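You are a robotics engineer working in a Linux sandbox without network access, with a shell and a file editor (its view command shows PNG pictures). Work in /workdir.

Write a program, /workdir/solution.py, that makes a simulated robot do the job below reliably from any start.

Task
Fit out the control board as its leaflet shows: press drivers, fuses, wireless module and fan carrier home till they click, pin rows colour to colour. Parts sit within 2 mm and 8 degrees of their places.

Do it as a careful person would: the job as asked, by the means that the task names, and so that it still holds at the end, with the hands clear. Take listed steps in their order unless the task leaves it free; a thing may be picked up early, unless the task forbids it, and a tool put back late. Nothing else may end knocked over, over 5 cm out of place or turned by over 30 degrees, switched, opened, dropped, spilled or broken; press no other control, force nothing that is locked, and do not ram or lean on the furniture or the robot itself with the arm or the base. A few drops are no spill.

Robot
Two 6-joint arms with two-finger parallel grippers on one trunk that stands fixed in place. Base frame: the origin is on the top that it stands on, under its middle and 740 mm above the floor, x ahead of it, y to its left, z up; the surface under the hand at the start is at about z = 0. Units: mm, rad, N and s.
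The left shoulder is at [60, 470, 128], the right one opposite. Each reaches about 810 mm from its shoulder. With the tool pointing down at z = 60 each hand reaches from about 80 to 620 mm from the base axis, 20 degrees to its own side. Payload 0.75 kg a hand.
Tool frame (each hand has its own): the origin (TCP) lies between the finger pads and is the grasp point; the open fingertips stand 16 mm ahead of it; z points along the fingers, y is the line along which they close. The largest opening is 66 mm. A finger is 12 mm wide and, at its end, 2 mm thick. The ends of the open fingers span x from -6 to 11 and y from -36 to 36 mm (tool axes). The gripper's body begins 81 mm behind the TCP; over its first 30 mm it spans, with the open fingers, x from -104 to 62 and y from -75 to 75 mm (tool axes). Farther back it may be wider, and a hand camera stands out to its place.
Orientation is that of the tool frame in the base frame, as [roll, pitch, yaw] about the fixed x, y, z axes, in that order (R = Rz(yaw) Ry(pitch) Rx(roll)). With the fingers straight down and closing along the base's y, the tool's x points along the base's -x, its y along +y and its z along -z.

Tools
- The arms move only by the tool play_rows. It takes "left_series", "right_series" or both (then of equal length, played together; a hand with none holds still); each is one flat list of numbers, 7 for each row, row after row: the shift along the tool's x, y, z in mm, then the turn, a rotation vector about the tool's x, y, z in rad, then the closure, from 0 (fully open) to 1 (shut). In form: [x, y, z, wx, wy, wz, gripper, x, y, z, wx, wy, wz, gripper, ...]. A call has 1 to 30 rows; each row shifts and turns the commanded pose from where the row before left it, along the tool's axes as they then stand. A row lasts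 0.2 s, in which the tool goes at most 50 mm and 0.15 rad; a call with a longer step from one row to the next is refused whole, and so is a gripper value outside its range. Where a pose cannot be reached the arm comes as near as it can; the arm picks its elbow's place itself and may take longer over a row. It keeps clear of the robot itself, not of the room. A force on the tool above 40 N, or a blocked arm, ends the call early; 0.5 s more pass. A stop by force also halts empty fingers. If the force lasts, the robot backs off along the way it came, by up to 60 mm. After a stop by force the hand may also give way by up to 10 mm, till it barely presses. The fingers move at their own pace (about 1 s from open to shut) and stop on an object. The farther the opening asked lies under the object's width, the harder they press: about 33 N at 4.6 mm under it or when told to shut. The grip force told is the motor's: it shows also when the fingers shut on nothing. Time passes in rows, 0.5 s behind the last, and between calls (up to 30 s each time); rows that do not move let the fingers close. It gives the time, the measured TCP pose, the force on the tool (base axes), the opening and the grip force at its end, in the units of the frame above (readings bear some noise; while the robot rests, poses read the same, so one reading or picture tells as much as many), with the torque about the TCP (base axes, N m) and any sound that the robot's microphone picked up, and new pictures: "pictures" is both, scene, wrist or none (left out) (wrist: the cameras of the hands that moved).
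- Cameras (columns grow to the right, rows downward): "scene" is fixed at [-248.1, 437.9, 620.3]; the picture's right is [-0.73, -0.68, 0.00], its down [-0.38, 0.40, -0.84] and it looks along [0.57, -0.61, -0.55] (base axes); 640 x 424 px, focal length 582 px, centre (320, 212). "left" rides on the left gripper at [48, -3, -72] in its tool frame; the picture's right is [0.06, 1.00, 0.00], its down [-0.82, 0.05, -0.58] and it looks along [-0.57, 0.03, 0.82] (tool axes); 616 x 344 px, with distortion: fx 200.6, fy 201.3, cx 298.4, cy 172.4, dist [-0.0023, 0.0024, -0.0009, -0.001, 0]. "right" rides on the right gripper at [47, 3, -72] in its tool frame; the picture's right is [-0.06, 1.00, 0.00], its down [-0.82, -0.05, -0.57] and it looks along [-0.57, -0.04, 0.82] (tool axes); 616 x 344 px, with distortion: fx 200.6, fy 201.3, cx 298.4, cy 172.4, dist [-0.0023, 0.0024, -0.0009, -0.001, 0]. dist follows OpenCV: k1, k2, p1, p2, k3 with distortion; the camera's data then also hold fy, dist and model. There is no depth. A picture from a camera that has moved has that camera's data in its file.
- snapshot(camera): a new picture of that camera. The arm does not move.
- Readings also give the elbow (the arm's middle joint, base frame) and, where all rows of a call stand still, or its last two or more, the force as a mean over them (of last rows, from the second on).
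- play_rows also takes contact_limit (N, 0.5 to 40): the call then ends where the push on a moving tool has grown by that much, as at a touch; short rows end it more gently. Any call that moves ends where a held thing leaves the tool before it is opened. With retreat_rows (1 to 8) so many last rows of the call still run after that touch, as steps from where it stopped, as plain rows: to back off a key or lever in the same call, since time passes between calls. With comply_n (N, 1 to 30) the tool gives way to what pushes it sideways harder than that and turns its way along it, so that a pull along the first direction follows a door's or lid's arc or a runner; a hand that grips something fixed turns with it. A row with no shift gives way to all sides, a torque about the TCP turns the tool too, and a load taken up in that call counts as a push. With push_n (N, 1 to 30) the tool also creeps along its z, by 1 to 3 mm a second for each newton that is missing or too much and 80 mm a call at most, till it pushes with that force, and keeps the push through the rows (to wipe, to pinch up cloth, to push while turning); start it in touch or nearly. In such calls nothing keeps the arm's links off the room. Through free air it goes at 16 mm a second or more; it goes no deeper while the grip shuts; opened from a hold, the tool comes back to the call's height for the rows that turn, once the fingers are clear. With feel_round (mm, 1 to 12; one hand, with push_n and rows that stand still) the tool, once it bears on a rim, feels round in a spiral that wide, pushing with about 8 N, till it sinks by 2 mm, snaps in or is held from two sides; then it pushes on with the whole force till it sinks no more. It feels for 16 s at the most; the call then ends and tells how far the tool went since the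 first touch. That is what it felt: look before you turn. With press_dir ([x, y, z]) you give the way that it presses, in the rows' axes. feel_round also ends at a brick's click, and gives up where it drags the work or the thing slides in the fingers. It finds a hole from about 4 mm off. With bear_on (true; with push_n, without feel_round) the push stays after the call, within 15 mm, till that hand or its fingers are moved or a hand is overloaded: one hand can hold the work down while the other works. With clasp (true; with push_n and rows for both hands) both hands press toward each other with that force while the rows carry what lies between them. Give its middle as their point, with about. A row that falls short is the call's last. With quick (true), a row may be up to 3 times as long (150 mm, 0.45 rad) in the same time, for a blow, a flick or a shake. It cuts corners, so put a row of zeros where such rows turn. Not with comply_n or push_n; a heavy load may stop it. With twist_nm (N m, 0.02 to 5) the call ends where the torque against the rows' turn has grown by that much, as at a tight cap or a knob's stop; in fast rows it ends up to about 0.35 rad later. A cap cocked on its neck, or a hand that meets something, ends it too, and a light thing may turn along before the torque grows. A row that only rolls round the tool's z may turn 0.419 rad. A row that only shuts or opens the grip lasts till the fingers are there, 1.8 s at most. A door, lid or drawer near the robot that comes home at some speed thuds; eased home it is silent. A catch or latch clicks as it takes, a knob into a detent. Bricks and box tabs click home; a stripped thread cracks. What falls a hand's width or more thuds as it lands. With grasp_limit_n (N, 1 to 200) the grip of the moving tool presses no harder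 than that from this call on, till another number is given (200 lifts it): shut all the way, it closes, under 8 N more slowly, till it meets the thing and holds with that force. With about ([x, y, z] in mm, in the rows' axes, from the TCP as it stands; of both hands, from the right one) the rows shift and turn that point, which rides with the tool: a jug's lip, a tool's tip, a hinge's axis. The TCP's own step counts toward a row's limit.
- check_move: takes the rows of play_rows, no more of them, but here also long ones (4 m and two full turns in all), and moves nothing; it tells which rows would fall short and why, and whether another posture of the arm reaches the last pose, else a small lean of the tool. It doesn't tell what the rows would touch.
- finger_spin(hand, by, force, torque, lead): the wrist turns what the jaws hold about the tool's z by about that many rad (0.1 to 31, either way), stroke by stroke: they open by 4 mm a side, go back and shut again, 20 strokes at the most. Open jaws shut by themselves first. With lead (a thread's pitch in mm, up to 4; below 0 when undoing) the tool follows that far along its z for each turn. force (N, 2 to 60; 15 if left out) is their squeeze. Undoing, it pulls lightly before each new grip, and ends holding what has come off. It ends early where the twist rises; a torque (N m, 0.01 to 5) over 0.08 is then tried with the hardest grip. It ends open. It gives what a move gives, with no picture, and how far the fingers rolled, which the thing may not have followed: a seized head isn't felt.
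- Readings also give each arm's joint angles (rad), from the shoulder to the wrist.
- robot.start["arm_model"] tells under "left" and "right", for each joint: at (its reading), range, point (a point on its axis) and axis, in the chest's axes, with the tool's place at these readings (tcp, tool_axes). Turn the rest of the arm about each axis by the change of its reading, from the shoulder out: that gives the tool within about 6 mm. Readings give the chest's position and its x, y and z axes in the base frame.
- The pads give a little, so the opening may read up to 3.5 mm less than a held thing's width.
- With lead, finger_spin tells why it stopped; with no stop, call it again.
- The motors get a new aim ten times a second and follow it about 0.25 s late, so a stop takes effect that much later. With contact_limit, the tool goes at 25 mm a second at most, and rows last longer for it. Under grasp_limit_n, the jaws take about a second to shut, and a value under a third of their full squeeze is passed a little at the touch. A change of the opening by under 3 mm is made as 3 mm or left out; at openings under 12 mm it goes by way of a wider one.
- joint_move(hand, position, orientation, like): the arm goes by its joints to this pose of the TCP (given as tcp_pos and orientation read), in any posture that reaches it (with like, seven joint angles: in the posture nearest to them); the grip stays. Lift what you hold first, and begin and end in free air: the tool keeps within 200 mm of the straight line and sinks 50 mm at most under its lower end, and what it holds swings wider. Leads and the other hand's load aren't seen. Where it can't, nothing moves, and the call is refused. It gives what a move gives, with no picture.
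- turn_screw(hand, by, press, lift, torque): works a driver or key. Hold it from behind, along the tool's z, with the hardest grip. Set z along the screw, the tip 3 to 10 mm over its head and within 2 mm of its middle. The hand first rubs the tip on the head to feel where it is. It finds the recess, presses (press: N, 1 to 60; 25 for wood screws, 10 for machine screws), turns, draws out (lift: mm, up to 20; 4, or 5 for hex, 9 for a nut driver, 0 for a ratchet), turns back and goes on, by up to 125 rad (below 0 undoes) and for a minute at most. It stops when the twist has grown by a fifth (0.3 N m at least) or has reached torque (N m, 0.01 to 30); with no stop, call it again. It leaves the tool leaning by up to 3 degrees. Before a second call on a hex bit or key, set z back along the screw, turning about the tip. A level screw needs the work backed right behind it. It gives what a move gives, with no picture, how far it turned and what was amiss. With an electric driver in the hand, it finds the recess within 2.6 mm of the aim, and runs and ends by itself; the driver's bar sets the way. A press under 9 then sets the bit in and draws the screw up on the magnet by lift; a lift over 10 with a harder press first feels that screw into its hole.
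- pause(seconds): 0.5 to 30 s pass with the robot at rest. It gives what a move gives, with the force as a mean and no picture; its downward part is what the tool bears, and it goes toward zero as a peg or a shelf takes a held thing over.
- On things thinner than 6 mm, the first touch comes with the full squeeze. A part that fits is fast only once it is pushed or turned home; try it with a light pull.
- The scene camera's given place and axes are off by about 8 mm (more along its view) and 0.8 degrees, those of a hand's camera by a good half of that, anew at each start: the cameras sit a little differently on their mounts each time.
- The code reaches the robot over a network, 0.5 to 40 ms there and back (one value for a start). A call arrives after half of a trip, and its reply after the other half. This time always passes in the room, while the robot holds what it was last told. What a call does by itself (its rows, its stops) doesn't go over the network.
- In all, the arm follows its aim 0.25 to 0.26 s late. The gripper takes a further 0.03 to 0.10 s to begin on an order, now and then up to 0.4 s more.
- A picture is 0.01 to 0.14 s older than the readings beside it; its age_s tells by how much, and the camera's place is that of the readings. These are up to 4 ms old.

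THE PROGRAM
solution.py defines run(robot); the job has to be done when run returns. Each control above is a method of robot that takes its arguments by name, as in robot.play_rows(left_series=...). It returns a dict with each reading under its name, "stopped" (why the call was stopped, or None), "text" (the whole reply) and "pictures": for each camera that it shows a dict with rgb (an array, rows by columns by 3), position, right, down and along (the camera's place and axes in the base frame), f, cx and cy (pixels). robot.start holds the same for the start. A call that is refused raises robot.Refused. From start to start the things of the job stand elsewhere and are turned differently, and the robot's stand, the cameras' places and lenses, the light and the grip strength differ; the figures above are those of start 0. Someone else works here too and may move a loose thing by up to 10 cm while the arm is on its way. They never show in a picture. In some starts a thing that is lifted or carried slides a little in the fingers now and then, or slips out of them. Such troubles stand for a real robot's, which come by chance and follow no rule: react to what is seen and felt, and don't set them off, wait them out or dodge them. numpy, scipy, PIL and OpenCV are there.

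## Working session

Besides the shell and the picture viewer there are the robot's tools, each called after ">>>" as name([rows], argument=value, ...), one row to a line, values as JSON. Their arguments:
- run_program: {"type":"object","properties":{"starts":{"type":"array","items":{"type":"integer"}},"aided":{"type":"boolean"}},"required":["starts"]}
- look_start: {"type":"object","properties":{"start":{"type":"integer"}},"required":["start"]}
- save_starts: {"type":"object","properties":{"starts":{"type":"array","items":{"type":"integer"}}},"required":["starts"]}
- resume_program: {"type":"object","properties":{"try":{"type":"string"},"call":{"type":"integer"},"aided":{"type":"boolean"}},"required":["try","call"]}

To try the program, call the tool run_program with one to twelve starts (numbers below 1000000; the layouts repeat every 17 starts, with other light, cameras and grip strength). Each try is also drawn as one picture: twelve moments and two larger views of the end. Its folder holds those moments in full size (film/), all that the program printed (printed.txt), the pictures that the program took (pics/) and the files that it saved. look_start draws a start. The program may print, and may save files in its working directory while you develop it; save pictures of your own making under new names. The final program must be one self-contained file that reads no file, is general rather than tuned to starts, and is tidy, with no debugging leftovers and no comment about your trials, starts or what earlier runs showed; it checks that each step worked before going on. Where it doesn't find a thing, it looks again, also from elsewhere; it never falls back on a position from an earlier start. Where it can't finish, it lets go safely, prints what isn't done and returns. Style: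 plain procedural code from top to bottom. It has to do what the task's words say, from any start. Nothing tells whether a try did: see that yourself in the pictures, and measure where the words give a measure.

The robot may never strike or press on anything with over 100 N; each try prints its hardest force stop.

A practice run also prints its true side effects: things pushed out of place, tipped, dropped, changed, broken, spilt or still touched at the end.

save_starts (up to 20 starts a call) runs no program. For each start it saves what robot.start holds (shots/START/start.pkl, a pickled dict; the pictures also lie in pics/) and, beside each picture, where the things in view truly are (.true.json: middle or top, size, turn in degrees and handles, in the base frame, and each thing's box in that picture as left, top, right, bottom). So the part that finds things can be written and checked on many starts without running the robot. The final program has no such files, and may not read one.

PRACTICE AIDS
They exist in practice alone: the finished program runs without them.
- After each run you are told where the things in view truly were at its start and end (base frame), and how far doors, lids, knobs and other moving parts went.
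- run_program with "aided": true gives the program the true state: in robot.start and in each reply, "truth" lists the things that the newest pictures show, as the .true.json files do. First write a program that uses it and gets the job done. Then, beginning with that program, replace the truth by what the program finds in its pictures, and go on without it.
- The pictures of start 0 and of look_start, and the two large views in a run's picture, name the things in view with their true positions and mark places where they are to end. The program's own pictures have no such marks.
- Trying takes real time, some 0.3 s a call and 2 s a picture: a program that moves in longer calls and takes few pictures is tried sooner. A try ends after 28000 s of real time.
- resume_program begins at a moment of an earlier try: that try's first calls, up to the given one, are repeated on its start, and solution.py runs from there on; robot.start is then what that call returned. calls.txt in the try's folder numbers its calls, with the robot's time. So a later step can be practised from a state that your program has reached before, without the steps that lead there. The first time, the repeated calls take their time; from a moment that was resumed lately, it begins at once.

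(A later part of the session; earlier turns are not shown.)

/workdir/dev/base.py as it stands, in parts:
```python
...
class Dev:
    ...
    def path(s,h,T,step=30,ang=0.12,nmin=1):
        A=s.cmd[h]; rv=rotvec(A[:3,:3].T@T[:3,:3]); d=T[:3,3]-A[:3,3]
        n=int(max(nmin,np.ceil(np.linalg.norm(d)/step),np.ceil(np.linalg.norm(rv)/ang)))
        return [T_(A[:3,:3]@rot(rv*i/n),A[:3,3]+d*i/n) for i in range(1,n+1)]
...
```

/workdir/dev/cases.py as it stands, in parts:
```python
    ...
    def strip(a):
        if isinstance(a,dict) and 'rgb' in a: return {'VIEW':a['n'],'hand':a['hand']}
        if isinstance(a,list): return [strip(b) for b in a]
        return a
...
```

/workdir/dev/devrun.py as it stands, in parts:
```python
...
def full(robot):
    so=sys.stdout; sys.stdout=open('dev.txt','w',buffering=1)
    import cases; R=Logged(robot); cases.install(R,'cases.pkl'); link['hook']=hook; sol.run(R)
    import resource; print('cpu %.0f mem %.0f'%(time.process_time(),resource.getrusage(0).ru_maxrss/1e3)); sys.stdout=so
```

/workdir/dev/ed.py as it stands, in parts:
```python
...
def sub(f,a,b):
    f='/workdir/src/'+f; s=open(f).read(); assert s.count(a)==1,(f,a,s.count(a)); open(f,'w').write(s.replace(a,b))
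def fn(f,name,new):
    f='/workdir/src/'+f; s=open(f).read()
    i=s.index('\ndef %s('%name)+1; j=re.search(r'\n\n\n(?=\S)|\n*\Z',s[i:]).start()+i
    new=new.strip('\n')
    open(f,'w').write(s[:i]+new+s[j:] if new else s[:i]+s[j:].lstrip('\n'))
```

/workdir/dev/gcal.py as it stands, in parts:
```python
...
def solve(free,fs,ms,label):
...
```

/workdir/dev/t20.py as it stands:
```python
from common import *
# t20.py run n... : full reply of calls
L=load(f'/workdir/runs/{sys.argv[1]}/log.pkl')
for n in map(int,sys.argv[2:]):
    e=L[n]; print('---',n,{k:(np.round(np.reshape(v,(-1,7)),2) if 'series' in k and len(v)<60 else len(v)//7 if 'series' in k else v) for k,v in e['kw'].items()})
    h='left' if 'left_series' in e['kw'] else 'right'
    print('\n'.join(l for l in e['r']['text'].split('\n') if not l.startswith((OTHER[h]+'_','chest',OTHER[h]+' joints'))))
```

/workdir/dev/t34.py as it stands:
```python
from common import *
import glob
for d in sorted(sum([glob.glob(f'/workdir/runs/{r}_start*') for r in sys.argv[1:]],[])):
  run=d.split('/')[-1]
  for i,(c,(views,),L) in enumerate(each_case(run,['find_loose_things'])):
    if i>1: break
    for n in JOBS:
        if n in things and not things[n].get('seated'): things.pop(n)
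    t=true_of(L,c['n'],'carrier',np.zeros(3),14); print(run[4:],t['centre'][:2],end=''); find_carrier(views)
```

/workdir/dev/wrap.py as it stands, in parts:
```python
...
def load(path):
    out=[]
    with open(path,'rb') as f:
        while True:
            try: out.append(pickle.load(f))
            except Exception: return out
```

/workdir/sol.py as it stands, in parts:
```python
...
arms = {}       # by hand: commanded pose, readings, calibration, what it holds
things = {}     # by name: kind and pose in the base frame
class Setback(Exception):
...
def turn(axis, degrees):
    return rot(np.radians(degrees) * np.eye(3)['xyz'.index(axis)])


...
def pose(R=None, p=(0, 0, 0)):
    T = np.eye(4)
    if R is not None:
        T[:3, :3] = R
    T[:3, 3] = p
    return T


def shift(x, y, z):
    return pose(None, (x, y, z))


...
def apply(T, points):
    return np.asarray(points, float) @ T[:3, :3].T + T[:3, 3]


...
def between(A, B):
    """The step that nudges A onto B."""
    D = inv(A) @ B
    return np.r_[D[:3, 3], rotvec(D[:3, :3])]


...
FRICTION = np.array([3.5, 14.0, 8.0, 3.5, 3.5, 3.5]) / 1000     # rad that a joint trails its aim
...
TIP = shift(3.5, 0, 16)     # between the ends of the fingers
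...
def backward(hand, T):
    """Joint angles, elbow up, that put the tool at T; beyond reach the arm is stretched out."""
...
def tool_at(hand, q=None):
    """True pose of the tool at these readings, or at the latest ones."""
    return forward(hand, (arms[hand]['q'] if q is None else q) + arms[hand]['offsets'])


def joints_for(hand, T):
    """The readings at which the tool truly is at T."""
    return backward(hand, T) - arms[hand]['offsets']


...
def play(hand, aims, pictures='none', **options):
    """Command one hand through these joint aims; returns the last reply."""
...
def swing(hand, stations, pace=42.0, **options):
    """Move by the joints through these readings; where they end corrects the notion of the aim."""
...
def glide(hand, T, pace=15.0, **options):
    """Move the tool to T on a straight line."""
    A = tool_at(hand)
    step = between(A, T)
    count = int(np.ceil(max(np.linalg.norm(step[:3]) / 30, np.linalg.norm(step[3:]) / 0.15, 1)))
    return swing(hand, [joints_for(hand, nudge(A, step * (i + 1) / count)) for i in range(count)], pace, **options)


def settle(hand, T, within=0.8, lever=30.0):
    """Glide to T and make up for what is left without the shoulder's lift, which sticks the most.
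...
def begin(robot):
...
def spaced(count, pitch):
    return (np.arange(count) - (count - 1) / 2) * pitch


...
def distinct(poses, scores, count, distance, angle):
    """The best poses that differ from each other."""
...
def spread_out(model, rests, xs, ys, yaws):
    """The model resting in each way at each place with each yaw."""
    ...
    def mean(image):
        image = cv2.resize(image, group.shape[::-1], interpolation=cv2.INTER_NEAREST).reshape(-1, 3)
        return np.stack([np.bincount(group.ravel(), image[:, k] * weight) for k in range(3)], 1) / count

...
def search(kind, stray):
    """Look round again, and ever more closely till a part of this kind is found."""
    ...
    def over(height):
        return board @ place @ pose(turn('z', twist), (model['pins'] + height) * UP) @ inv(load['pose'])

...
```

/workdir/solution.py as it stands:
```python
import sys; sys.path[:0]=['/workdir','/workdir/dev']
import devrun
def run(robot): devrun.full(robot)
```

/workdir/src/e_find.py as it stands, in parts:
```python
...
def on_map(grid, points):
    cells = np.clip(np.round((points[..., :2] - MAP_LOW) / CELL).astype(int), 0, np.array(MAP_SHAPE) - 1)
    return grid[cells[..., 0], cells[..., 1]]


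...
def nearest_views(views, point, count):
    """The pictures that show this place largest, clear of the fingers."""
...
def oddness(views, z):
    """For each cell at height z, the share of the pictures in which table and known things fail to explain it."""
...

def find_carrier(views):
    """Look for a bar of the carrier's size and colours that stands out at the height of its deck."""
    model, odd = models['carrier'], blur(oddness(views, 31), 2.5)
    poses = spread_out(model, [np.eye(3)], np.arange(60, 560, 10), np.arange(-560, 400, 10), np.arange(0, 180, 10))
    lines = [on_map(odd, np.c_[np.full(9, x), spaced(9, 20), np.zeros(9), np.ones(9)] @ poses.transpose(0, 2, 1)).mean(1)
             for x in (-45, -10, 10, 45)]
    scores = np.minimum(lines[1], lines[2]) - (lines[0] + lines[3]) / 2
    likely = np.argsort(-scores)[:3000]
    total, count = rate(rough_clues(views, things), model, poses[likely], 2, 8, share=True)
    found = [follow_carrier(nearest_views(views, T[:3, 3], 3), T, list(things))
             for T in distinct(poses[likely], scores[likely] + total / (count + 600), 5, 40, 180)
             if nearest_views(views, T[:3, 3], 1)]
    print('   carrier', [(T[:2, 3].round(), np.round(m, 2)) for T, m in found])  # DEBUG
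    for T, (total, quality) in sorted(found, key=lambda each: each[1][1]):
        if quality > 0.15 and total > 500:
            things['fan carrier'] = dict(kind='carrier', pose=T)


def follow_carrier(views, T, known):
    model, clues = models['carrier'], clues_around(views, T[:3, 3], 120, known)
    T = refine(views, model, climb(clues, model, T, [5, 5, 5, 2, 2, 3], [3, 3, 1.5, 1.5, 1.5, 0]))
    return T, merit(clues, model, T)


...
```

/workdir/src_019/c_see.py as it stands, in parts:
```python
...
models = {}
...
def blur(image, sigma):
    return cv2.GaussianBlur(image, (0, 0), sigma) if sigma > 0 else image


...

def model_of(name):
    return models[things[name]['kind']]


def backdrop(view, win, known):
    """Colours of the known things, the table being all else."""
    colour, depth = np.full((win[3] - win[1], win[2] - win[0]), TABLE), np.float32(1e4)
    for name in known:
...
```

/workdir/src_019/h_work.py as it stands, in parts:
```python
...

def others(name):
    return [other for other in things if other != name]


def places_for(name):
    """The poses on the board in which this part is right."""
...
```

```bash
cd /workdir && for d in runs/019_start* runs/020_start* runs/021_start*; do f=$d/dev.txt; [ -f $f ] || f=$d/printed.txt; python - $f <<'P'
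import sys,re
L=open(sys.argv[1]).read().split('\n'); name=''; out=''
for i,l in enumerate(L):
    if l.startswith('=='): name=l[3:].split(' call')[0]
    if 'module' not in name: continue
    s=re.sub(r'\s+',' ',l.strip())
    if s.startswith('gap right'): ax=s.split()[3]
    if s.startswith('over'): out+='\n'+sys.argv[1].split('/')[1][4:]+' w'+ax+' '+s
    if s.startswith('push'): out+=' | '+s.split(' [')[0]+' '+re.search(r'\[([-\d., ]+)\]',s)[1]
    if s.startswith('HEARD'): out+=' SNAP'
    if s.startswith('now'): out+=' '+s
print(out[1:])
P
done
```

```text
start0 w20.2 over [-0.29 -0.17 6.67 0.03 0.14 0.06] SNAP | push 20 0.1, -0.1, -5.6 now [ 0.35 0.18 -1.11 0.23 -0.44 -0.34]
start14 w20.2 over [ 0.49 0.22 7.2 0.04 -0.24 0.42] SNAP | push 20 0.4, 0.3, -7.3 now [ 0.49 0.24 -1.27 -0.47 0.17 0.4 ]
start16 w20.2 over [ 0.88 0.47 7.83 0.48 -0.13 -0.07] SNAP | push 20 -0.8, -0.2, -6.5 now [ 0.1 0.21 -1.42 1.33 -0.77 -0.2 ]
start3 w20.2 over [ 0.63 1.29 6.61 0.59 -0.51 -0.07] SNAP | push 20 -0.8, 0.2, -5.9 now [ 0.45 -0.18 -1.97 -0.65 -0.82 -0.04]
start6 w20.2 over [ 0.06 0.29 7.76 0.37 -0.31 -0.09] SNAP | push 20 0.2, -0.1, -6.1 now [ 0.76 0.04 -1.17 1.2 -1. 0.11]
start7 w20.2 over [-0.41 1.48 6.76 0.35 0.12 -0.04] SNAP | push 20 -0.7, 0.0, -5.7 now [-0.07 0.31 -1.23 0.36 -0.05 -0.03]
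start1 w20.2 over [-1.69 0.35 7.29 -0.24 0.75 -0.07] SNAP | push 20 0.3, -0.1, -5.7 now [-0.17 0.45 -0.87 0.62 -0.06 -0.29]
start2 w20.2 over [-0.27 0.41 7.02 -0.11 0.14 -0.21] | push 20 0.1, -0.1, -3.2 now [-0.32 0.27 2.1 -0.05 0.72 -0.42] | push 25 -1.2 -7.1 27.3 now [-0.3 0.24 2.08 0.12 0.62 -0.61]
start2 w20.2 over [-2.08 -0.13 6.27 -0.59 0.94 0.08] | push 20 1.3, -0.2, -3.8 now [-0.82 0.13 2.26 0.88 0.45 -0.04] | push 25 -0.6 -6.4 28.5 now [-1.12 0.1 3.35 1.14 0.41 -0.11]
start2 w20.2 over [-0.13 0.21 7.4 0.57 -0.12 -0.01] SNAP | push 20 -0.8, 0.2, -6.9 now [-0.87 1.11 0.26 1.68 -0.7 0.03]
start4 w20.2 over [-0.52 0.44 8.16 0.19 -0.19 -0.03] SNAP | push 20 0.3, 0.6, -6.6 now [ 0.32 1.41 -0.35 0.6 -0.75 0.17]

start8 w20.2 over [-2.2 -1.37 5.65 -0.2 0.49 0.02] | push 20 1.6, 0.1, -5.3 now [ 0.5 0.02 -0.59 0.82 0.05 -0.28] | push 25  -6.7 -10.8 27.5 now [ 1.51 0.13 -2.25 1.25 -0.29 -0.01]
start8 w20.2 over [ 0.83 2.46 6.21 -0. 0.11 -0.47] | push 20 1.5, -0.8, -2.2 now [ 3.83 4. 2.74 1.33 -0.77 0.35] | push 25 -2.6 -2.6 29.1 now [10.84 13.63 3.43 3.87 -2.83 0.97]
start8 w20.2 over [-0.78 -1.6 6.77 -0.22 0.03 -0.07] SNAP | push 20 0.6, -0.1, -6.2 now [ 0.72 0.01 -2.18 0.69 -0.68 0.12]
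start9 w20.2 over [ 0.72 0.03 8.08 -0.01 -0.12 -0.31] SNAP | push 20 -1.5, -0.2, -7.0 now [-0.5 0.4 -1.4 0.96 -0.85 -0.18]
start10 w20.2 over [-0.32 -0.5 5.76 0.4 -0.5 0.07] SNAP | push 20 0.7, 0.1, -6.0 now [ 0.87 -0.2 -2.02 0.79 -1.04 0.07]
start11 w20.2 over [ 0.34 1.08 8.71 0.19 0.03 -0.15] SNAP | push 20 -1.7, -2.7, -6.8 now [-0.16 0.21 -1.27 1.17 -0.76 -0.1 ]
start12 w20.2 over [-1.98 -1.29 5.02 0.35 -0.23 0.15] | push 20 0.8, 0.4, -4.9 now [-0.28 -0.15 -0.6 0.48 -0.6 -0.08] | push 25  -7.2 -10.6 29.9 now [-0.71 -0.46 -2.35 0.9 -0.98 -0.18]
start12 w20.2 over [-0.74 -0.12 4.33 -1.55 0.82 -0.11] | push 20 1.1, 0.0, -1.7 now [ 0.74 -0.09 2.66 -1.44 -0.6 -0.02] | push 25 -0.2 -0.4 4.8 now [ 0.86 -0.05 2.55 -1.06 -1.09 0.25]
start12 w20.2 over [-1.54 -0.46 4.95 0.25 -0.04 0.29] | push 20 1.4, 0.4, -5.6 now [ 0.14 0.28 -1.29 0.2 -0.23 0.11] | push 25 -6.2 -7.5 28.7 now [ 1.04 0.47 -2.54 0.79 -0.84 0.07]
start12 w20.2 over [-0.6 0.37 7.78 -0.37 0.36 -0.11] | push 20 -10.6, -1.1, -0.4 now [-10.06 0.88 3.72 0.17 -0.43 0.23]
start12 w20.2 over [ 0.32 2.31 7.52 0.3 -0.14 0.13] | push 20 1.6, -2.6, -6.3 now [ 1.99 0.02 -2.47 0.45 -0.15 0.19] | push 25 -5.8 -7.8 31.1 now [ 2.03 0.01 -2.21 1.14 -0.83 0.24]
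start12 w20.2 over [-0.78 0.07 4.78 -0.77 0.52 -0.11] | push 20 1.4, -0.8, -3.1 now [ 1.05 -0.13 0.63 -0.87 0.28 0.07] | push 25 -2.5 -1.3 5.4 now [ 1.13 -0.18 0.51 -0.36 -0.27 0.3 ]
start12 w20.2 over [-1.69 -0.78 6.03 -0.25 0.34 0.03] | push 20 -2.5, -0.9, -2.9 now [-3.43 -0.36 0.88 1.21 -0.47 3.29] | push 25 1.7 0.4 4.9 now [-3.35 -0.39 1.06 1.76 -1.03 3.15]
start12 w20.2 over [-0.73 0.87 7.63 0.31 0.01 0.11] SNAP | push 20 0.4, -1.3, -5.8 now [ 0.41 0.25 -2.11 1.54 -1.37 0.22]
start13 w20.2 over [-0.81 0.43 8.18 0.56 -0.44 -0.04] SNAP | push 20 0.3, -0.5, -6.1 now [ 0.12 0.12 0.11 1.6 -1.57 -0.03]
start15 w20.2 over [ 0.41 0.19 6.63 0.01 0.06 -0.01] SNAP | push 20 0.3, 0.0, -5.7 now [ 1.27 0.2 -1.26 0.41 -0.23 -0. ]
```

```bash
cd /workdir/dev && python - <<'P'
from ed import *
fn('e_find.py','find_carrier','''
def find_carrier(views):
    """Look for a bar of the carrier's size that stands out at the height of its deck."""
    odd, best = blur(oddness(views, 31), 2.5), 0.35
    poses = spread_out(models['carrier'], [np.eye(3)], np.arange(60, 560, 10), np.arange(-560, 400, 10), np.arange(0, 180, 10))
    lines = [on_map(odd, np.c_[np.full(9, x), spaced(9, 20), np.zeros(9), np.ones(9)] @ poses.transpose(0, 2, 1)).mean(1)
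             for x in (-45, -10, 10, 45)]
    contrast = np.minimum(lines[1], lines[2]) - np.maximum(lines[0], lines[3])
    for start in distinct(poses, contrast, 5, 70, 180):
        near, clearness = nearest_views(views, start[:3, 3], 3), contrast[(poses == start).all((1, 2))].max()
        if near and clearness > 0.15:
            T, (_, quality) = follow_carrier(near, start, others('fan carrier'))
            print('   carrier', T[:2, 3].round(), round(clearness, 2), round(quality, 2))  # DEBUG
            if quality > 0.15 and quality + clearness > best:
                things['fan carrier'], best = dict(kind='carrier', pose=T), quality + clearness
''')
sub('h_work.py','''def others(name):
    return [other for other in things if other != name]


''','')
sub('c_see.py','''def model_of(name):
    return models[things[name]['kind']]
''','''def model_of(name):
    return models[things[name]['kind']]


def others(name):
    return [other for other in things if other != name]
''')
P
sh ../mk.sh; sed -i "s/,end=''); find_carrier(views)/,end=''); find_carrier(views); print('@')/" t34.py
(python t34.py 019 021 > /tmp/a.txt & python t34.py 020 > /tmp/b.txt; wait; cat /tmp/a.txt /tmp/b.txt) | tr -d '\n' | tr '@' '\n' | sed 's/carrier/|/g; s/\. / /g; s/  */ /g; s/\.\]/]/g' | cut -c1-200
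cat > t36.py <<'E'
from common import *
# truth of the part around each push
for run in sys.argv[2:]:
    L=load(f'/workdir/runs/{run}/log.pkl'); w=sys.argv[1]
    for e in L:
        if 'push_n' in e['kw'] and w in e['tag']:
            f=lambda k:[([int(c) for c in x['centre']],int(x['yaw']),x.get('tilt')) for x in L[k]['r'].get('truth') or [] if w in x['name']]
            print(run[4:],e['n'],e['kw']['push_n'],f(e['n']-1),'->',f(e['n']),(e['r']['stopped'] or '')[30:75],'SNAP' if 'snap' in e['r']['text'] else '')
E
python t36.py module 020_start2 020_start8 021_start12
```

```text
start0 [307.0, -359.0] | [ 307 -361] 0.58 0.79 | [ 397 -301] 0.36 0.16 | [ 202 -411] 0.35 0.15 | [275 187] 0.3 -0.22 | [ 390 -290] 0.22 -0.15
start14 [333.0, -482.0] | [ 325 -483] 0.58 0.74 | [ 332 -377] 0.47 -0.42 | [ 327 -486] 0.29 0.7 | [278 133] 0.29 -0.19 | [312 223] 0.25 -0.18
start16 [292.0, -217.0] | [ 292 -216] 0.37 0.56 | [ 392 -252] 0.29 0.1 | [269 198] 0.29 -0.24 | [314 277] 0.24 -0.31 | [ 82 371] 0.23 0.13
start3 [387.0, -164.0] | [ 379 -165] 0.72 0.77 | [ 409 -269] 0.48 0.43 | [352 -62] 0.45 0.3 | [271 182] 0.27 -0.19 | [300 277] 0.25 -0.22
start3 [333.0, -404.0] | [ 324 -404] 0.82 0.76 | [ 303 -390] 0.5 -0.09 | [ 377 -476] 0.48 0.17 | [ 132 -427] 0.3 0.1 | [239 185] 0.28 -0.23
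start6 [270.0, -272.0] | [ 267 -273] 0.57 0.76 | [312 350] 0.42 -0.16 | [318 235] 0.33 -0.23 | [ 369 -311] 0.33 0.04 | [ 175 -228] 0.33 0.11
start7 [171.0, -46.0] | [169 -46] 0.78 0.56 | [171 -48] 0.51 0.34 | [177 -97] 0.5 -0.13 | [324 352] 0.45 -0.15 | [333 237] 0.4 -0.14
start10 [322.0, -360.0] | [ 318 -360] 0.44 0.77 | [317 352] 0.4 -0.18 | [ 96 415] 0.35 -0.23 | [321 244] 0.3 -0.21 | [ 417 -316] 0.26 -0.03
start11 [431.0, -228.0] | [ 433 -238] 0.64 0.79 | [ 401 -334] 0.43 0.15 | [ 475 -160] 0.43 0.19 | [369 357] 0.39 -0.1 | [339 309] 0.34 -0.03
start11 [431.0, -228.0] | [ 433 -238] 0.86 0.79 | [ 430 -264] 0.59 0.26 | [ 478 -143] 0.51 0.05 | [ 392 -522] 0.32 0.58 | [338 233] 0.26 -0.32
start12 [202.0, -187.0] | [ 203 -188] 0.69 0.35 | [ 179 -186] 0.48 0.0 | [ 256 -248] 0.36 -0.35 | [378 285] 0.3 -0.15 | [100 -82] 0.27 -0.52
start12 [202.0, -187.0] | [ 203 -189] 0.73 0.25 | [ 201 -180] 0.48 0.17 | [ 190 -188] 0.4 0.08 | [372 302] 0.31 -0.37 | [323 199] 0.3 -0.37
start13 [285.0, -318.0] | [ 287 -318] 0.57 0.76 | [347 359] 0.41 -0.03 | [ 384 -282] 0.37 0.16 | [318 242] 0.34 -0.08 | [ 271 -327] 0.34 0.37
start13 [285.0, -318.0] | [ 287 -318] 0.88 0.77 | [ 289 -320] 0.57 0.76 | [ 178 -351] 0.45 0.1 | [363 245] 0.32 -0.28 | [ 406 -517] 0.29 0.53
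start15 [296.0, -374.0] | [ 298 -372] 0.57 0.69 | [ 332 -267] 0.53 0.01 | [319 358] 0.38 -0.16 | [326 247] 0.36 -0.15 | [ 299 -385] 0.28 0.62
start15 [296.0, -374.0] | [ 298 -372] 0.67 0.7 | [ 304 -366] 0.42 0.5 | [ 419 -494] 0.42 0.42 | [ 487 -521] 0.35 0.42 | [ 287 -473] 0.35 0.17
start1 [143.0, -232.0] | [ 146 -234] 0.55 0.63 | [ 77 -146] 0.39 0.11 | [281 177] 0.31 -0.2 | [ 143 -236] 0.27 0.68 | [290 291] 0.24 -0.17
start2 [386.0, -299.0] | [ 388 -301] 0.6 0.76 | [ 444 -230] 0.44 0.13 | [355 354] 0.36 0.02 | [320 241] 0.34 -0.1 | [ 385 -321] 0.31 0.3
start2 [386.0, -299.0] | [ 388 -301] 0.72 0.71 | [ 407 -294] 0.44 0.39 | [ 387 -316] 0.41 0.39 | [ 432 -510] 0.34 0.51 | [ 383 -517] 0.26 0.45
start4 [158.0, -245.0] | [ 154 -246] 0.5 0.34 | [331 356] 0.41 -0.25 | [ 143 -186] 0.39 -0.35 | [312 256] 0.37 -0.36 | [295 257] 0.27 -0.18
start4 [158.0, -245.0] | [ 154 -247] 0.76 0.44 | [ 167 -241] 0.49 0.22 | [ 151 -253] 0.42 0.13 | [ 390 -502] 0.37 0.54 | [370 250] 0.32 -0.28
start5 [290.0, -353.0] | [ 294 -351] 0.48 0.77 | [ 298 -353] 0.36 0.7 | [273 234] 0.3 -0.16 | [ 201 -406] 0.26 0.3 | [309 313] 0.24 -0.14
start5 [290.0, -353.0] | [ 294 -352] 0.79 0.77 | [ 188 -408] 0.54 0.25 | [ 390 -298] 0.44 0.13 | [236 333] 0.33 -0.22 | [320 255] 0.28 -0.31
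start8 [388.0, -323.0] | [ 376 -327] 0.5 0.77 | [323 353] 0.46 -0.14 | [310 252] 0.38 -0.32 | [ 472 -298] 0.28 0.06 | [297 255] 0.28 -0.21
start9 [221.0, -325.0] | [330 354] 0.39 -0.11 | [329 237] 0.35 -0.17 | [ 226 -326] 0.33 0.49 | [ 97 377] 0.28 -0.43 | [ 144 -145] 0.21 -0.83
start9 [203.0, -313.0] | [ 208 -315] 0.78 0.36 | [ 210 -317] 0.52 0.04 | [ 173 -277] 0.43 -0.31 | [ 411 -505] 0.3 0.42 | [372 342] 0.29 -0.18
start2 299 20 [([305, -173, 28], -90, 1)] -> [([305, -172, 23], -91, 1)]  it sank and bears again, or is held from two 
start2 300 25 [([305, -172, 23], -91, 1)] -> [([305, -172, 23], -91, 1)]  
start2 315 20 [([303, -173, 27], -90, 1)] -> [([305, -173, 25], -90, 13)]  it sank and bears again, or is held from two 
start2 316 25 [([305, -173, 25], -90, 13)] -> [([305, -172, 25], -90, 13)]  
start2 347 20 [([306, -173, 28], -89, 2)] -> [([305, -172, 21], -89, 0)]  it sank and bears again, or is held from two SNAP
start8 279 20 [([303, -174, 28], -90, 1)] -> [([305, -172, 24], -90, 14)]  
start8 281 25 [([305, -172, 24], -90, 14)] -> [([306, -172, 24], -90, 13)]  
start8 296 20 [([305, -170, 29], -91, 1)] -> [([308, -168, 27], -90, 3)]  
start8 298 25 [([308, -168, 27], -90, 3)] -> [([315, -159, 27], -90, 1)]  
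start8 334 20 [([304, -174, 29], -90, 0)] -> [([306, -172, 21], -90, 0)]  it sank and bears again, or is held from two SNAP
start12 265 20 [([303, -223, 28], -90, 0)] -> [([304, -222, 25], -90, 15)]  it sank and bears again, or is held from two 
start12 266 25 [([304, -222, 25], -90, 15)] -> [([304, -222, 25], -90, 15)]  
start12 281 20 [([303, -222, 28], -91, 2)] -> [([305, -222, 26], -91, 2)]  it sank and bears again, or is held from two 
start12 282 25 [([305, -222, 26], -91, 2)] -> [([305, -222, 26], -90, 2)]  the force on the tool passed its limit at 47 
start12 319 20 [([303, -223, 28], -89, 1)] -> [([305, -222, 24], -90, 14)]  it sank and bears again, or is held from two 
start12 320 25 [([305, -222, 24], -90, 14)] -> [([305, -222, 24], -90, 14)]  
start12 335 20 [([303, -222, 31], -90, 1)] -> [([294, -221, 27], -90, 0)]  
start12 383 20 [([305, -220, 31], -90, 1)] -> [([306, -222, 23], -90, 8)]  it sank and bears again, or is held from two 
start12 384 25 [([306, -222, 23], -90, 8)] -> [([306, -222, 23], -90, 8)]  
start12 399 20 [([303, -222, 28], -90, 1)] -> [([305, -222, 24], -90, 1)]  it sank and bears again, or is held from two 
start12 400 25 [([305, -222, 24], -90, 1)] -> [([305, -222, 24], -90, 0)]  the force on the tool passed its limit at 44 
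start12 414 20 [([302, -223, 30], -90, 0)] -> [([300, -223, 26], -87, 11)]  
start12 416 25 [([300, -223, 26], -87, 11)] -> [([300, -223, 26], -87, 11)]  the force on the tool passed its limit at 44 
start12 463 20 [([304, -222, 31], -90, 0)] -> [([305, -222, 21], -90, 1)]  it sank and bears again, or is held from two SNAP
```

```bash
cd /workdir && sed -n '/== wireless module 0/,/== fan/p' runs/020_start2/dev.txt | cut -c1-130 | grep -v STOPPED; cd dev; python t20.py 020_start2 299 | cut -c1-400; cat t24.py | head -30
```

```text
== wireless module 0 call 276 cpu 86
   grip right seat 1 5.4 5 [ 0.39  0.26 -0.88] [423.  96.  20.]
   relocate wireless module [-0.4  1.2  0.2 -0.1 -0.1  0.3] 0.37
   grip right seat 1 5.4 5 [ 0.39  0.26 -0.88] [424.  95.  20.]
   relocate wireless module [ 0.2 -0.2  0.1  0.   0.  -0.2] 0.39
   at [-1.04 -0.07  0.42 -0.01 -0.01  0.  ] [ -8.2 -15.1  -1.3]
   gap right 19.2 20.2 32.8 [ -9.1 -15.1   0.4]
   load right [ 0.7 -0.  -1.1] [ 0.4  1.4 -0.4] own 973 flipped -239 gap 19.2
   load right [0.  0.7 0.6] [-1.   0.7 -0. ] own 764 flipped -251 gap 19.2
   board [-0.14 -0.34  0.28 -0.04 -0.12  0.17]
   load right [-0.1 -0.1  0.4] [-0.3 -0.1  0.2] own 844 flipped -245 gap 19.2
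   board [-0.29 -0.24  0.22 -0.04 -0.12  0.16]
   over [-0.27  0.41  7.02 -0.11  0.14 -0.21]
   push 20 ['h: [0.1, -0.1, -3.2]'] [-5.3 -1.5 -1.5] 19.2
   now [-0.32  0.27  2.1  -0.05  0.72 -0.42]
   push 25 [] [-1.2 -7.1 27.3] 19.2
   eased [-4.9 -5.1 -2.1]
   now [-0.3   0.24  2.08  0.12  0.62 -0.61]
   load right [ 0.3  0.  -0.1] [-0.   0.2  0.1] own 969 flipped -266 gap 19.2
   load right [-0.1 -0.1  0.5] [-0.3  0.2  0.1] own 845 flipped -257 gap 19.2
   board [-0.32 -0.16  0.43 -0.03 -0.1   0.11]
   load right [-0.2  0.6  0.6] [-0.9 -0.1 -0.1] own 771 flipped -281 gap 19.2
   board [-0.2  -0.17  0.43 -0.03 -0.12  0.13]
   over [-2.08 -0.13  6.27 -0.59  0.94  0.08]
   push 20 ['h: [1.3, -0.2, -3.8]'] [-4.7 -3.1 -0.6] 19.2
   now [-0.82  0.13  2.26  0.88  0.45 -0.04]
   push 25 [] [-0.6 -6.4 28.5] 19.2
   eased [-6.4 -6.3 -1.5]
   now [-1.12  0.1   3.35  1.14  0.41 -0.11]
   load right [ 1.5  0.1 -2. ] [-0.4 11.3  0. ] own 737 flipped -262 gap 19.2
wireless module: it sits badly in the fingers
   set down right [235.   0.   6.] [-0.22  0.13 -0.97]
   relocate wireless module [ 1.3 -0.1 -0.1  0.  -0.  -0.2] 0.5
== wireless module 1 call 327 cpu 93
   grip right seat 1 0.0 5 [ 0. -0. -1.] [239.  -3.  23.]
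   relocate wireless module [-0.1  0.  -0.3  0.  -0.1  0.4] 0.27
   grip right seat 1 0.0 5 [ 0. -0. -1.] [239.  -2.  23.]
   relocate wireless module [-0.3 -0.3 -0.1  0.  -0.  -0.1] 0.3
   at [ 0.71  0.96 -0.89  0.01 -0.   -0.  ] [ 0.2 -0.4  2.2]
   gap right 19.2 20.2 33.0 [-0.7 -0.4  1.6]
   load right [0.6 0.5 2.7] [-0.9  0.3  0.9] own 845 flipped -444 gap 12.2
   load right [ 0.  -0.6  0.5] [ 0.9  1.3 -1. ] own 681 flipped -233 gap 12.2
   board [-0.2  -0.02  0.5  -0.08 -0.1   0.25]
   load right [ 0.  -0.4  0.4] [ 0.5  1.  -0.3] own 611 flipped -194 gap 12.2
   board [-0.19  0.12  0.58 -0.09 -0.11  0.25]
   over [-0.13  0.21  7.4   0.57 -0.12 -0.01]
   HEARD ['heard: snap']
   push 20 ['h: [-0.8, 0.2, -6.9]'] [-3.6 -2.4  3. ] 12.2
   now [-0.87  1.11  0.26  1.68 -0.7   0.03]
== fan carrier 0 call 349 cpu 97
--- 299 {'right_series': array([[ 0.,  0., -0., -0.,  0., -0.,  1.],
       [ 0.,  0.,  0.,  0.,  0.,  0.,  1.],
       [ 0.,  0.,  0.,  0.,  0.,  0.,  1.],
       [ 0.,  0.,  0.,  0.,  0.,  0.,  1.],
       [ 0.,  0.,  0.,  0.,  0.,  0.,  1.]]), 'pictures': 'none', 'push_n': 20, 'press_dir': [-0.4430916731906302, -0.0006876660251773402, 0.8964760433299742], 'feel_round': 3}
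time: 682.9
right_tcp_pos: [315.6, -173.1, 34.6]
right_orientation: [3.091, -0.478, -3.07]
right_force: [-5.3, -1.5, -1.5]
right_mean force: [-1.07, -0.75, 12.8]
right_moment: [0.04, -0.31, -0.05]
right_finger_gap: 19.2
right_gripper_force: 32.8
right_joint angles: [0.702, 0.501, 0.0, 1.599, 0.321, 1.421, 0.532]
right_elbow: [210.0, -344.1, 362.9]
right joints allow a turn about the tool's z of: [2.443, -3.491]
the right tool went since the first touch: [0.1, -0.1, -3.2]
stopped in row 5 (right hand): it sank and bears again, or is held from two sides; the commanded pose is now the measured one
from common import *
# overlays of logged see_load results: t24.py run:n,n ...
ims=[]
def fingers_on(im,v,win,sc):
    C=inv(camera_of(v))
    for h in arms:
        for s in(1,-1):
            c=apply(C@tool_at(h,v['q'][h]),finger_corners(v['gap'][h],s)[:2]); uv=(pixels(v['K'],c)-win[:2]+0.5)*sc
            uv=np.array([im.shape[1],im.shape[0]])-uv
            for a,b in((0,1),(1,3),(3,2),(2,0)): cv2.line(im,tuple(uv[0,a].astype(int)),tuple(uv[0,b].astype(int)),(0,255,0) if h=='left' else (255,0,255),1)
            for a in range(4): cv2.line(im,tuple(uv[0,a].astype(int)),tuple(uv[1,a].astype(int)),(0,255,0) if h=='left' else (255,0,255),1)
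    return im
def pair(v,m,P,label,half=44):
    T=inv(camera_of(v))@P; p=pixels(v['K'],apply(T,m['middle'])).astype(int); win=np.clip(np.r_[p-half,p+half],0,[616,344,616,344])
    return [cv2.resize(np.ascontiguousarray(cut(v['rgb'],win)[::-1,::-1,::-1]),None,fx=2.5,fy=2.5,interpolation=cv2.INTER_CUBIC),fingers_on(overlay(v,m,T,3,win=win,label=label),v,win,3)]
if __name__=='__main__':
  for a in sys.argv[1:]:
    run,ns=a.split(':'); ns=list(map(int,ns.split(',')))
    for c,args,L in each_case(run,['see_load']):
        if c['n'] not in ns: continue
        hand,views=args[:2]; ld=c['after'][0][hand]['holds']
        for v in views: ims+=pair(v,models[ld['kind']],tool_at(hand)@ld['pose'],f"{run[9:]} {c['n']} {v['n']}{v['hand'][0]}")[1:]
  tile(ims,6,'v/a.png')
```

```bash
cd /workdir && cat > dev/t37.py <<'P'
import sys,re,glob,os,numpy as np
np.set_printoptions(precision=2,suppress=True,linewidth=170)
rows=[]
for d in sorted(sum([glob.glob(f'/workdir/runs/{r}_start*') for r in sys.argv[1:]],[])):
    f=d+'/dev.txt'; f=f if os.path.exists(f) else d+'/printed.txt'
    L=open(f).read().split('\n'); name=''
    for i,l in enumerate(L):
        if l.startswith('=='): name=l[3:].split(' call')[0]
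        s=re.sub(r'\s+',' ',l.strip())
        if s.startswith('gap right'): ax=s.split()[3]
        if s.startswith('over'):
            o=np.array(s[6:-1].split(),float); k=i+1; blk=[]
            while L[k].startswith(('   HEARD','   STOPPED','   push','   now','   eased')): blk.append(L[k]); k+=1
            ok=any('snap' in b for b in blk); p25=any('push 25' in b for b in blk)
            kind=[w for w in('driver','fuse','module','carrier') if w in name][0]
            rows.append((kind,ax,ok,p25,o))
            if (not ok or p25) and kind!='module': print(d.split('/')[-1],name,ax,o,'ok' if ok else 'FAIL','p25'*p25,[re.sub(r'\s+',' ',b) for b in blk if 'now' in b or 'push 20' in b])
for key in sorted({r[:2] for r in rows}):
    R=[r for r in rows if r[:2]==key]; O=np.array([r[4] for r in R])
    print(key,len(R),'ok',sum(r[2] for r in R),'mean',O.mean(0),'sd',O.std(0),'max',abs(O[:,:2]).max(0))
P
python dev/t37.py 019 020 021
```

```text
019_start0 driver Z 0 14.9 [-1.51  0.55  5.85 -0.3   1.    0.2 ] ok p25 [' STOPPED right stopped in row 5 (right hand): it sank and bears again, or is held from two sides; the commanded pose is now the measured one 13.8 [-1.5 -1.9 2. ]', " push 20 ['h: [1.5, -1.6, -5.2]'] [-1.5 -1.9 2. ] 13.8", ' now [ 0.41 0.18 -0.61 1.56 -0.06 -0.17]', " STOPPED right stopped in row 1 (right hand): the force on the tool changed by as much as was asked; the commanded pose now lies on the row's line, as far along as the tool got 13.8 [-1.5 -1.4 2.6]", ' now [ 0.79 4.45 -4.65 3.1 -1.04 -0.32]']
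019_start14 fan carrier 0 39.8 [-1.27 -0.19  8.42  0.82 -0.15  0.52] ok p25 [' STOPPED right stopped in row 5 (right hand): it sank and bears again, or is held from two sides; the commanded pose is now the measured one 39.0 [-2. -1. 0.4]', " push 20 ['h: [-2.7, 0.6, -5.6]'] [-2. -1. 0.4] 39.0", ' now [ 0.41 -0.18 2.88 1.01 0.96 0.1 ]', " STOPPED right stopped in row 1 (right hand): the force on the tool changed by as much as was asked; the commanded pose now lies on the row's line, as far along as the tool got 39.0 [-4.2 -7.7 -6.1]", ' now [-0.61 0.17 -0.83 0.47 1.39 -0.32]']
019_start16 fan carrier 0 39.8 [-1.05 -0.68  8.33  0.53 -0.23  0.37] FAIL  [" push 20 ['h: [1.0, -7.6, -0.8]'] [7.8 1.6 9.8] 39.0", " STOPPED right stopped in row 1 (right hand): the force on the tool changed by as much as was asked; the commanded pose now lies on the row's line, as far along as the tool got 39.0 [-2. -2.4 -1.4]", ' now [-2.26 6.84 7.69 0.66 0.45 -0.26]']
019_start3 fan carrier 0 39.8 [ 0.07  0.38  8.63  0.4  -0.16 -0.12] ok p25 [' STOPPED right stopped in row 5 (right hand): it sank and bears again, or is held from two sides; the commanded pose is now the measured one 39.0 [2.4 2.5 1.9]', " push 20 ['ch: [0.5, 1.3, -8.6]'] [2.4 2.5 1.9] 39.0", ' now [-0.96 -1.29 -0.01 0.01 0.34 -0.17]', " STOPPED right stopped in row 1 (right hand): the force on the tool changed by as much as was asked; the commanded pose now lies on the row's line, as far along as the tool got 39.0 [-4.8 -5.8 -7.4]", ' now [-1.14 -2.71 -5.45 -0.83 0.9 -0.01]']
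020_start5 driver Z 0 11.2 [-0.14  0.92  9.52  1.35 -0.73  0.18] FAIL  [" push 20 [': [-4.6, -0.9, -4.4]'] [ 3.1 12.5 12.5] 9.1", " STOPPED right stopped in row 1 (right hand): the force on the tool changed by as much as was asked; the commanded pose now lies on the row's line, as far along as the tool got 9.1 [-1.5 -1.2 -0.3]", ' now [-4.88 -0.01 5.06 1.7 -0.96 0.24]']
020_start8 fan carrier 0 39.8 [-2.55  0.15  8.45  0.09  0.31  0.14] ok p25 [' STOPPED right stopped in row 5 (right hand): it sank and bears again, or is held from two sides; the commanded pose is now the measured one 39.0 [1.9 3.8 3.2]', " push 20 ['h: [-3.5, 1.5, -6.2]'] [1.9 3.8 3.2] 39.0", ' now [ 0.2 -0.08 2.4 2.3 0.6 -0.08]', " STOPPED right stopped in row 1 (right hand): the force on the tool changed by as much as was asked; the commanded pose now lies on the row's line, as far along as the tool got 39.0 [2.9 4.1 4.5]", ' now [-0.23 0.47 0.03 1.58 1.01 -0.1 ]']
021_start10 driver E 0 11.2 [-2.07  0.45  5.42 -0.1   1.11 -0.25] FAIL p25 [" push 20 ['ch: [0.0, 0.5, -0.1]'] [-4.8 -8.5 16. ] 9.2", " STOPPED right stopped in row 1 (right hand): the force on the tool changed by as much as was asked; the commanded pose now lies on the row's line, as far along as the tool got 9.2 [-2.6 -2.2 -1.9]", ' now [-1.94 0.64 3.19 -0.07 0.59 -0.3 ]', " STOPPED right stopped in row 1 (right hand): the force on the tool changed by as much as was asked; the commanded pose now lies on the row's line, as far along as the tool got 9.2 [-2.4 -2.1 -0.1]", ' now [ 3.05 0.62 -1.29 0.77 -0.6 -0.29]']
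021_start13 fan carrier 0 39.8 [-1.18 -0.12  8.77  0.3  -0.35 -0.6 ] FAIL p25 [" push 20 ['h: [0.9, -2.1, -3.7]'] [-11.2 -8.6 13.5] 39.0", " STOPPED right stopped in row 1 (right hand): the force on the tool changed by as much as was asked; the commanded pose now lies on the row's line, as far along as the tool got 39.0 [2.5 2.7 3.6]", ' now [-1.15 2.98 5.24 1.95 -1.79 -0.25]', " STOPPED right stopped in row 1 (right hand): the force on the tool changed by as much as was asked; the commanded pose now lies on the row's line, as far along as the tool got 39.0 [-6.9 -8.1 -5.6]", ' now [-1.44 2.5 5.39 0.96 -0.89 -0.61]']
('carrier', '39.8') 18 ok 16 mean [-0.52 -0.39  8.71  0.31 -0.12  0.09] sd [0.85 0.56 0.56 0.28 0.25 0.27] max [2.55 2.07]
('driver', '11.2') 68 ok 66 mean [ 0.06  0.22  6.89 -0.09  0.19 -0.02] sd [0.75 0.52 1.02 0.33 0.27 0.19] max [2.61 1.81]
('driver', '14.9') 2 ok 2 mean [-1.39  0.75  6.4  -0.4   0.94 -0.07] sd [0.12 0.2  0.56 0.1  0.07 0.27] max [1.51 0.95]
('fuse', '4.85') 32 ok 32 mean [ 0.   -0.19  7.23  0.04 -0.07 -0.05] sd [0.35 0.66 0.59 0.3  0.21 0.16] max [1.08 1.36]
('module', '20.2') 27 ok 16 mean [-0.48  0.24  6.78  0.03  0.07 -0.02] sd [0.9  0.94 1.13 0.46 0.38 0.17] max [2.2  2.46]
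```

```bash
cd /workdir && cat > dev/exp_creep.py <<'E'
import sys; sys.path[:0]=['/workdir','/workdir/dev']
from sol import *
import pickle
H='right'
def err(T): return np.r_[apply(tool_at(H),TIP[:3,3])-apply(T,TIP[:3,3]), np.degrees(T[:3,:3]@between(T,tool_at(H))[3:])]
def creep(T,down,lever,gain=0.8,sl=0.6):
    def miss(q): return between(tool_at(H,q)@TIP,T@TIP)*[1,1,0,lever,lever,lever]
    arm=arms[H]; q,aim=arm['q'],backward(H,arm['aim'])
    rates=np.array([miss(q)-miss(q+1e-4*e) for e in np.diag([1,0,0,1,1,1])]).T/1e-4
    way=gain*np.linalg.solve(rates.T@rates+10**2*np.eye(6),rates.T@miss(q))
    fall=joints_for(H,shift(0,0,-down)@tool_at(H))-q
    way=way+fall
    slack=np.clip(FRICTION-(aim-q)*np.sign(way),0,2*FRICTION)*[1,0,0,1,1,1]
    play(H,[aim+way+sl*slack*np.clip(way/0.002,-1,1)])
def A(over):
    settle(H,over(2.5),0.6,30); glide(H,shift(0,0,-1.5)@tool_at(H))
def B(over):
    glide(H,over(5.5),8)
    for _ in range(6):
        h=err(over(0))[2]
        if h<1.5: break
        creep(over(0),min(1.5,h-0.8),30)
def C(over):
    glide(H,over(5),8)
    for _ in range(7):
        e=err(over(0)); h=e[2]
        if h<1.5 and np.hypot(*e[:2])<0.6: break
        creep(over(0),np.clip(h-1,0,1.2),30)
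def run(robot):
    begin(robot); rng=np.random.default_rng(1); out=[]
    for i in range(22):
        x,y,yaw=rng.uniform(250,330),rng.uniform(-230,-70),rng.choice([0,90])
        T=pose(turn('z',yaw)@turn('y',180),[x,y,100]); over=lambda h:shift(0,0,h)@T
        for name,f in (('A',A),('B',B),('C',C)):
            swing(H,[joints_for(H,shift(*rng.uniform(-30,30,2),60)@T)]); swing(H,[joints_for(H,over(28))]); glide(H,over(9))
            f(over); tr=[err(T)]
            for k in range(6):
                if tr[-1][2]<-1: break
                play(H,[backward(H,shift(0,0,-1.5)@arms[H]['aim'])]); tr.append(err(T))
            out.append((name,np.array(tr))); pickle.dump(out,open('out.pkl','wb'))
E
echo "import sys; sys.path[:0]=['/workdir','/workdir/dev']
import exp_creep
def run(robot): exp_creep.run(robot)" > solution.py
```

```text
(no output)
```

>>> run_program(starts=[12,8,10,0], aided=true)

```text
start 12: the program ran to its end; ended at 662 s after 736 calls; force stops 1, the hardest at 40 N; side effects: none; picture: runs/023_start12/film.png
truly, at the start (base frame, mm): blue motor driver middle [471.0, -138.0, 7.0], turned 65.0 degrees; blue motor driver middle [451.0, 173.0, 7.0], turned -91.0 degrees; blue motor driver middle [378.0, -46.0, 7.0], turned 168.0 degrees; gold motor driver middle [264.0, 34.0, 7.0], turned 134.0 degrees; red fuse middle [224.0, 93.0, 3.0], turned -46.0 degrees; yellow fuse middle [499.0, 107.0, 3.0], turned -137.0 degrees; wireless module middle [435.0, -226.0, 7.0], turned 77.0 degrees; fan carrier middle [202.0, -187.0, 24.0], turned -60.0 degrees; spare gear middle [331.0, 234.0, 25.0], turned -90.0 degrees; cover nut middle [331.0, 379.0, 97.0], turned -90.0 degrees; stripped gear middle [331.0, 413.0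, 68.0], turned -84.0 degrees; extruder cover middle [331.0, 424.0, 85.0], turned -90.0 degrees; board leaflet middle [615.0, -245.0, 133.0], turned -87.0 degrees
truly, at the end (base frame, mm): blue motor driver middle [471.0, -138.0, 7.0], turned 65.0 degrees; blue motor driver middle [451.0, 173.0, 7.0], turned -91.0 degrees; blue motor driver middle [378.0, -46.0, 7.0], turned 168.0 degrees; gold motor driver middle [264.0, 34.0, 7.0], turned 134.0 degrees; red fuse middle [224.0, 93.0, 3.0], turned -46.0 degrees; yellow fuse middle [499.0, 107.0, 3.0], turned -137.0 degrees; wireless module middle [435.0, -226.0, 7.0], turned 77.0 degrees; fan carrier middle [189.0, -131.0, 24.0], turned -59.0 degrees; spare gear middle [331.0, 234.0, 25.0], turned -90.0 degrees; cover nut middle [331.0, 379.0, 97.0], turned -90.0 degrees; stripped gear middle [331.0, 413.0, 68.0], turned -84.0 degrees; extruder cover middle [331.0, 424.0, 85.0], turned -90.0 degrees; board leaflet middle [615.0, -245.0, 133.0], turned -87.0 degrees; cover nut middle [331.0, 469.0, 97.0], turned -90.0 degrees; extruder leaflet middle [635.0, 424.0, 133.0], turned -90.0 degrees
   STOPPED right stopped in row 7 (right hand): the force on the tool passed its limit at 40 N (the readings are from after the stop) (hand on the other arm); the commanded pose is now the measured one 66.0 [10.3 12.4  2.2]

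start 8: the program ran to its end; ended at 645 s after 726 calls; force stops 1, the hardest at 40 N; side effects: none; picture: runs/023_start8/film.png
truly, at the start (base frame, mm): blue motor driver middle [312.0, 40.0, 11.0], turned -56.0 degrees; blue motor driver middle [175.0, 244.0, 7.0], turned 86.0 degrees; blue motor driver middle [310.0, -17.0, 8.0], turned -179.0 degrees; gold motor driver middle [425.0, 66.0, 7.0], turned -135.0 degrees; red fuse middle [164.0, -58.0, 3.0], turned -139.0 degrees; yellow fuse middle [396.0, -92.0, 5.0], turned 2.0 degrees; wireless module middle [202.0, -102.0, 7.0], turned -11.0 degrees; fan carrier middle [388.0, -323.0, 24.0], turned -167.0 degrees; spare gear middle [331.0, 284.0, 25.0], turned -90.0 degrees; board leaflet middle [635.0, -106.0, 133.0], turned -90.0 degrees; cover nut middle [331.0, 429.0, 97.0], turned -90.0 degrees; stripped gear middle [331.0, 463.0, 68.0], turned -84.0 degrees; extruder cover middle [331.0, 474.0, 85.0], turned -90.0 degrees
truly, at the end (base frame, mm): blue motor driver middle [312.0, 40.0, 11.0], turned -56.0 degrees; blue motor driver middle [175.0, 244.0, 7.0], turned 86.0 degrees; blue motor driver middle [310.0, -17.0, 8.0], turned -179.0 degrees; gold motor driver middle [425.0, 66.0, 7.0], turned -135.0 degrees; red fuse middle [164.0, -58.0, 3.0], turned -139.0 degrees; yellow fuse middle [396.0, -92.0, 5.0], turned 2.0 degrees; wireless module middle [202.0, -102.0, 7.0], turned -11.0 degrees; fan carrier middle [388.0, -323.0, 24.0], turned -167.0 degrees; spare gear middle [331.0, 284.0, 25.0], turned -90.0 degrees; board leaflet middle [635.0, -106.0, 133.0], turned -90.0 degrees; cover nut middle [331.0, 429.0, 97.0], turned -90.0 degrees; stripped gear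 middle [331.0, 463.0, 68.0], turned -84.0 degrees; extruder cover middle [331.0, 474.0, 85.0], turned -90.0 degrees
   STOPPED right stopped in row 7 (right hand): the force on the tool passed its limit at 40 N (the readings are from after the stop) (hand on the other arm); the commanded pose is now the measured one 65.9 [ 8.5 11.6  2.3]

start 10: the program ran to its end; ended at 634 s after 700 calls; force stops 1, the hardest at 40 N; side effects: none; picture: runs/023_start10/film.png
truly, at the start (base frame, mm): blue motor driver middle [175.0, -140.0, 7.0], turned -111.0 degrees; blue motor driver middle [442.0, -158.0, 7.0], turned 15.0 degrees; blue motor driver middle [459.0, 51.0, 7.0], turned 95.0 degrees; gold motor driver middle [151.0, -20.0, 7.0], turned -89.0 degrees; red fuse middle [242.0, -54.0, 3.0], turned -49.0 degrees; yellow fuse middle [236.0, 6.0, 3.0], turned 95.0 degrees; wireless module middle [424.0, -41.0, 7.0], turned 65.0 degrees; fan carrier middle [322.0, -360.0, 24.0], turned -167.0 degrees; board leaflet middle [594.0, -47.0, 133.0], turned -88.0 degrees; spare gear middle [331.0, 284.0, 25.0], turned -90.0 degrees
truly, at the end (base frame, mm): blue motor driver middle [175.0, -140.0, 7.0], turned -111.0 degrees; blue motor driver middle [442.0, -158.0, 7.0], turned 15.0 degrees; blue motor driver middle [459.0, 51.0, 7.0], turned 95.0 degrees; gold motor driver middle [151.0, -20.0, 7.0], turned -89.0 degrees; red fuse middle [242.0, -54.0, 3.0], turned -49.0 degrees; yellow fuse middle [236.0, 6.0, 3.0], turned 95.0 degrees; wireless module middle [424.0, -41.0, 7.0], turned 65.0 degrees; fan carrier middle [322.0, -360.0, 24.0], turned -167.0 degrees; board leaflet middle [594.0, -47.0, 133.0], turned -88.0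 degrees; spare gear middle [331.0, 284.0, 25.0], turned -90.0 degrees
   STOPPED right stopped in row 7 (right hand): the force on the tool passed its limit at 40 N (the readings are from after the stop) (hand on the other arm); the commanded pose is now the measured one 66.0 [ 8.9 11.3  1. ]

start 0: the program ran to its end; ended at 598 s after 676 calls; force stops 0; side effects: none; picture: runs/023_start0/film.png
truly, at the start (base frame, mm): blue motor driver middle [349.0, 172.0, 7.0], turned 131.0 degrees; blue motor driver middle [338.0, 102.0, 12.0], turned 83.0 degrees; blue motor driver middle [422.0, 72.0, 7.0], turned 20.0 degrees; gold motor driver middle [379.0, -125.0, 7.0], turned 155.0 degrees; red fuse middle [151.0, 50.0, 3.0], turned 58.0 degrees; yellow fuse middle [380.0, 122.0, 3.0], turned -27.0 degrees; wireless module middle [369.0, -2.0, 7.0], turned -88.0 degrees; fan carrier middle [307.0, -359.0, 24.0], turned 28.0 degrees; spare gear middle [281.0, 234.0, 25.0], turned -90.0 degrees; board leaflet middle [568.0, -166.0, 133.0], turned -87.0 degrees; cover nut middle [281.0, 379.0, 97.0], turned -90.0 degrees; extruder cover middle [281.0, 424.0, 85.0], turned -90.0 degrees; stripped gear middle [281.0, 413.0, 68.0], turned -84.0 degrees; extruder leaflet middle [585.0, 424.0, 133.0], turned -90.0 degrees
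truly, at the end (base frame, mm): blue motor driver middle [349.0, 172.0, 7.0], turned 131.0 degrees; blue motor driver middle [338.0, 102.0, 12.0], turned 83.0 degrees; blue motor driver middle [422.0, 72.0, 7.0], turned 20.0 degrees; gold motor driver middle [379.0, -125.0, 7.0], turned 155.0 degrees; red fuse middle [151.0, 50.0, 3.0], turned 58.0 degrees; yellow fuse middle [380.0, 122.0, 3.0], turned -27.0 degrees; wireless module middle [369.0, -2.0, 7.0], turned -88.0 degrees; fan carrier middle [307.0, -359.0, 24.0], turned 28.0 degrees; spare gear middle [281.0, 234.0, 25.0], turned -90.0 degrees; board leaflet middle [568.0, -166.0, 133.0], turned -87.0 degrees; cover nut middle [281.0, 379.0, 97.0], turned -90.0 degrees; extruder cover middle [281.0, 424.0, 85.0], turned -90.0 degrees; stripped gear middle [281.0, 413.0, 68.0], turned -84.0 degrees; extruder leaflet middle [585.0, 424.0, 133.0], turned -90.0 degrees
```

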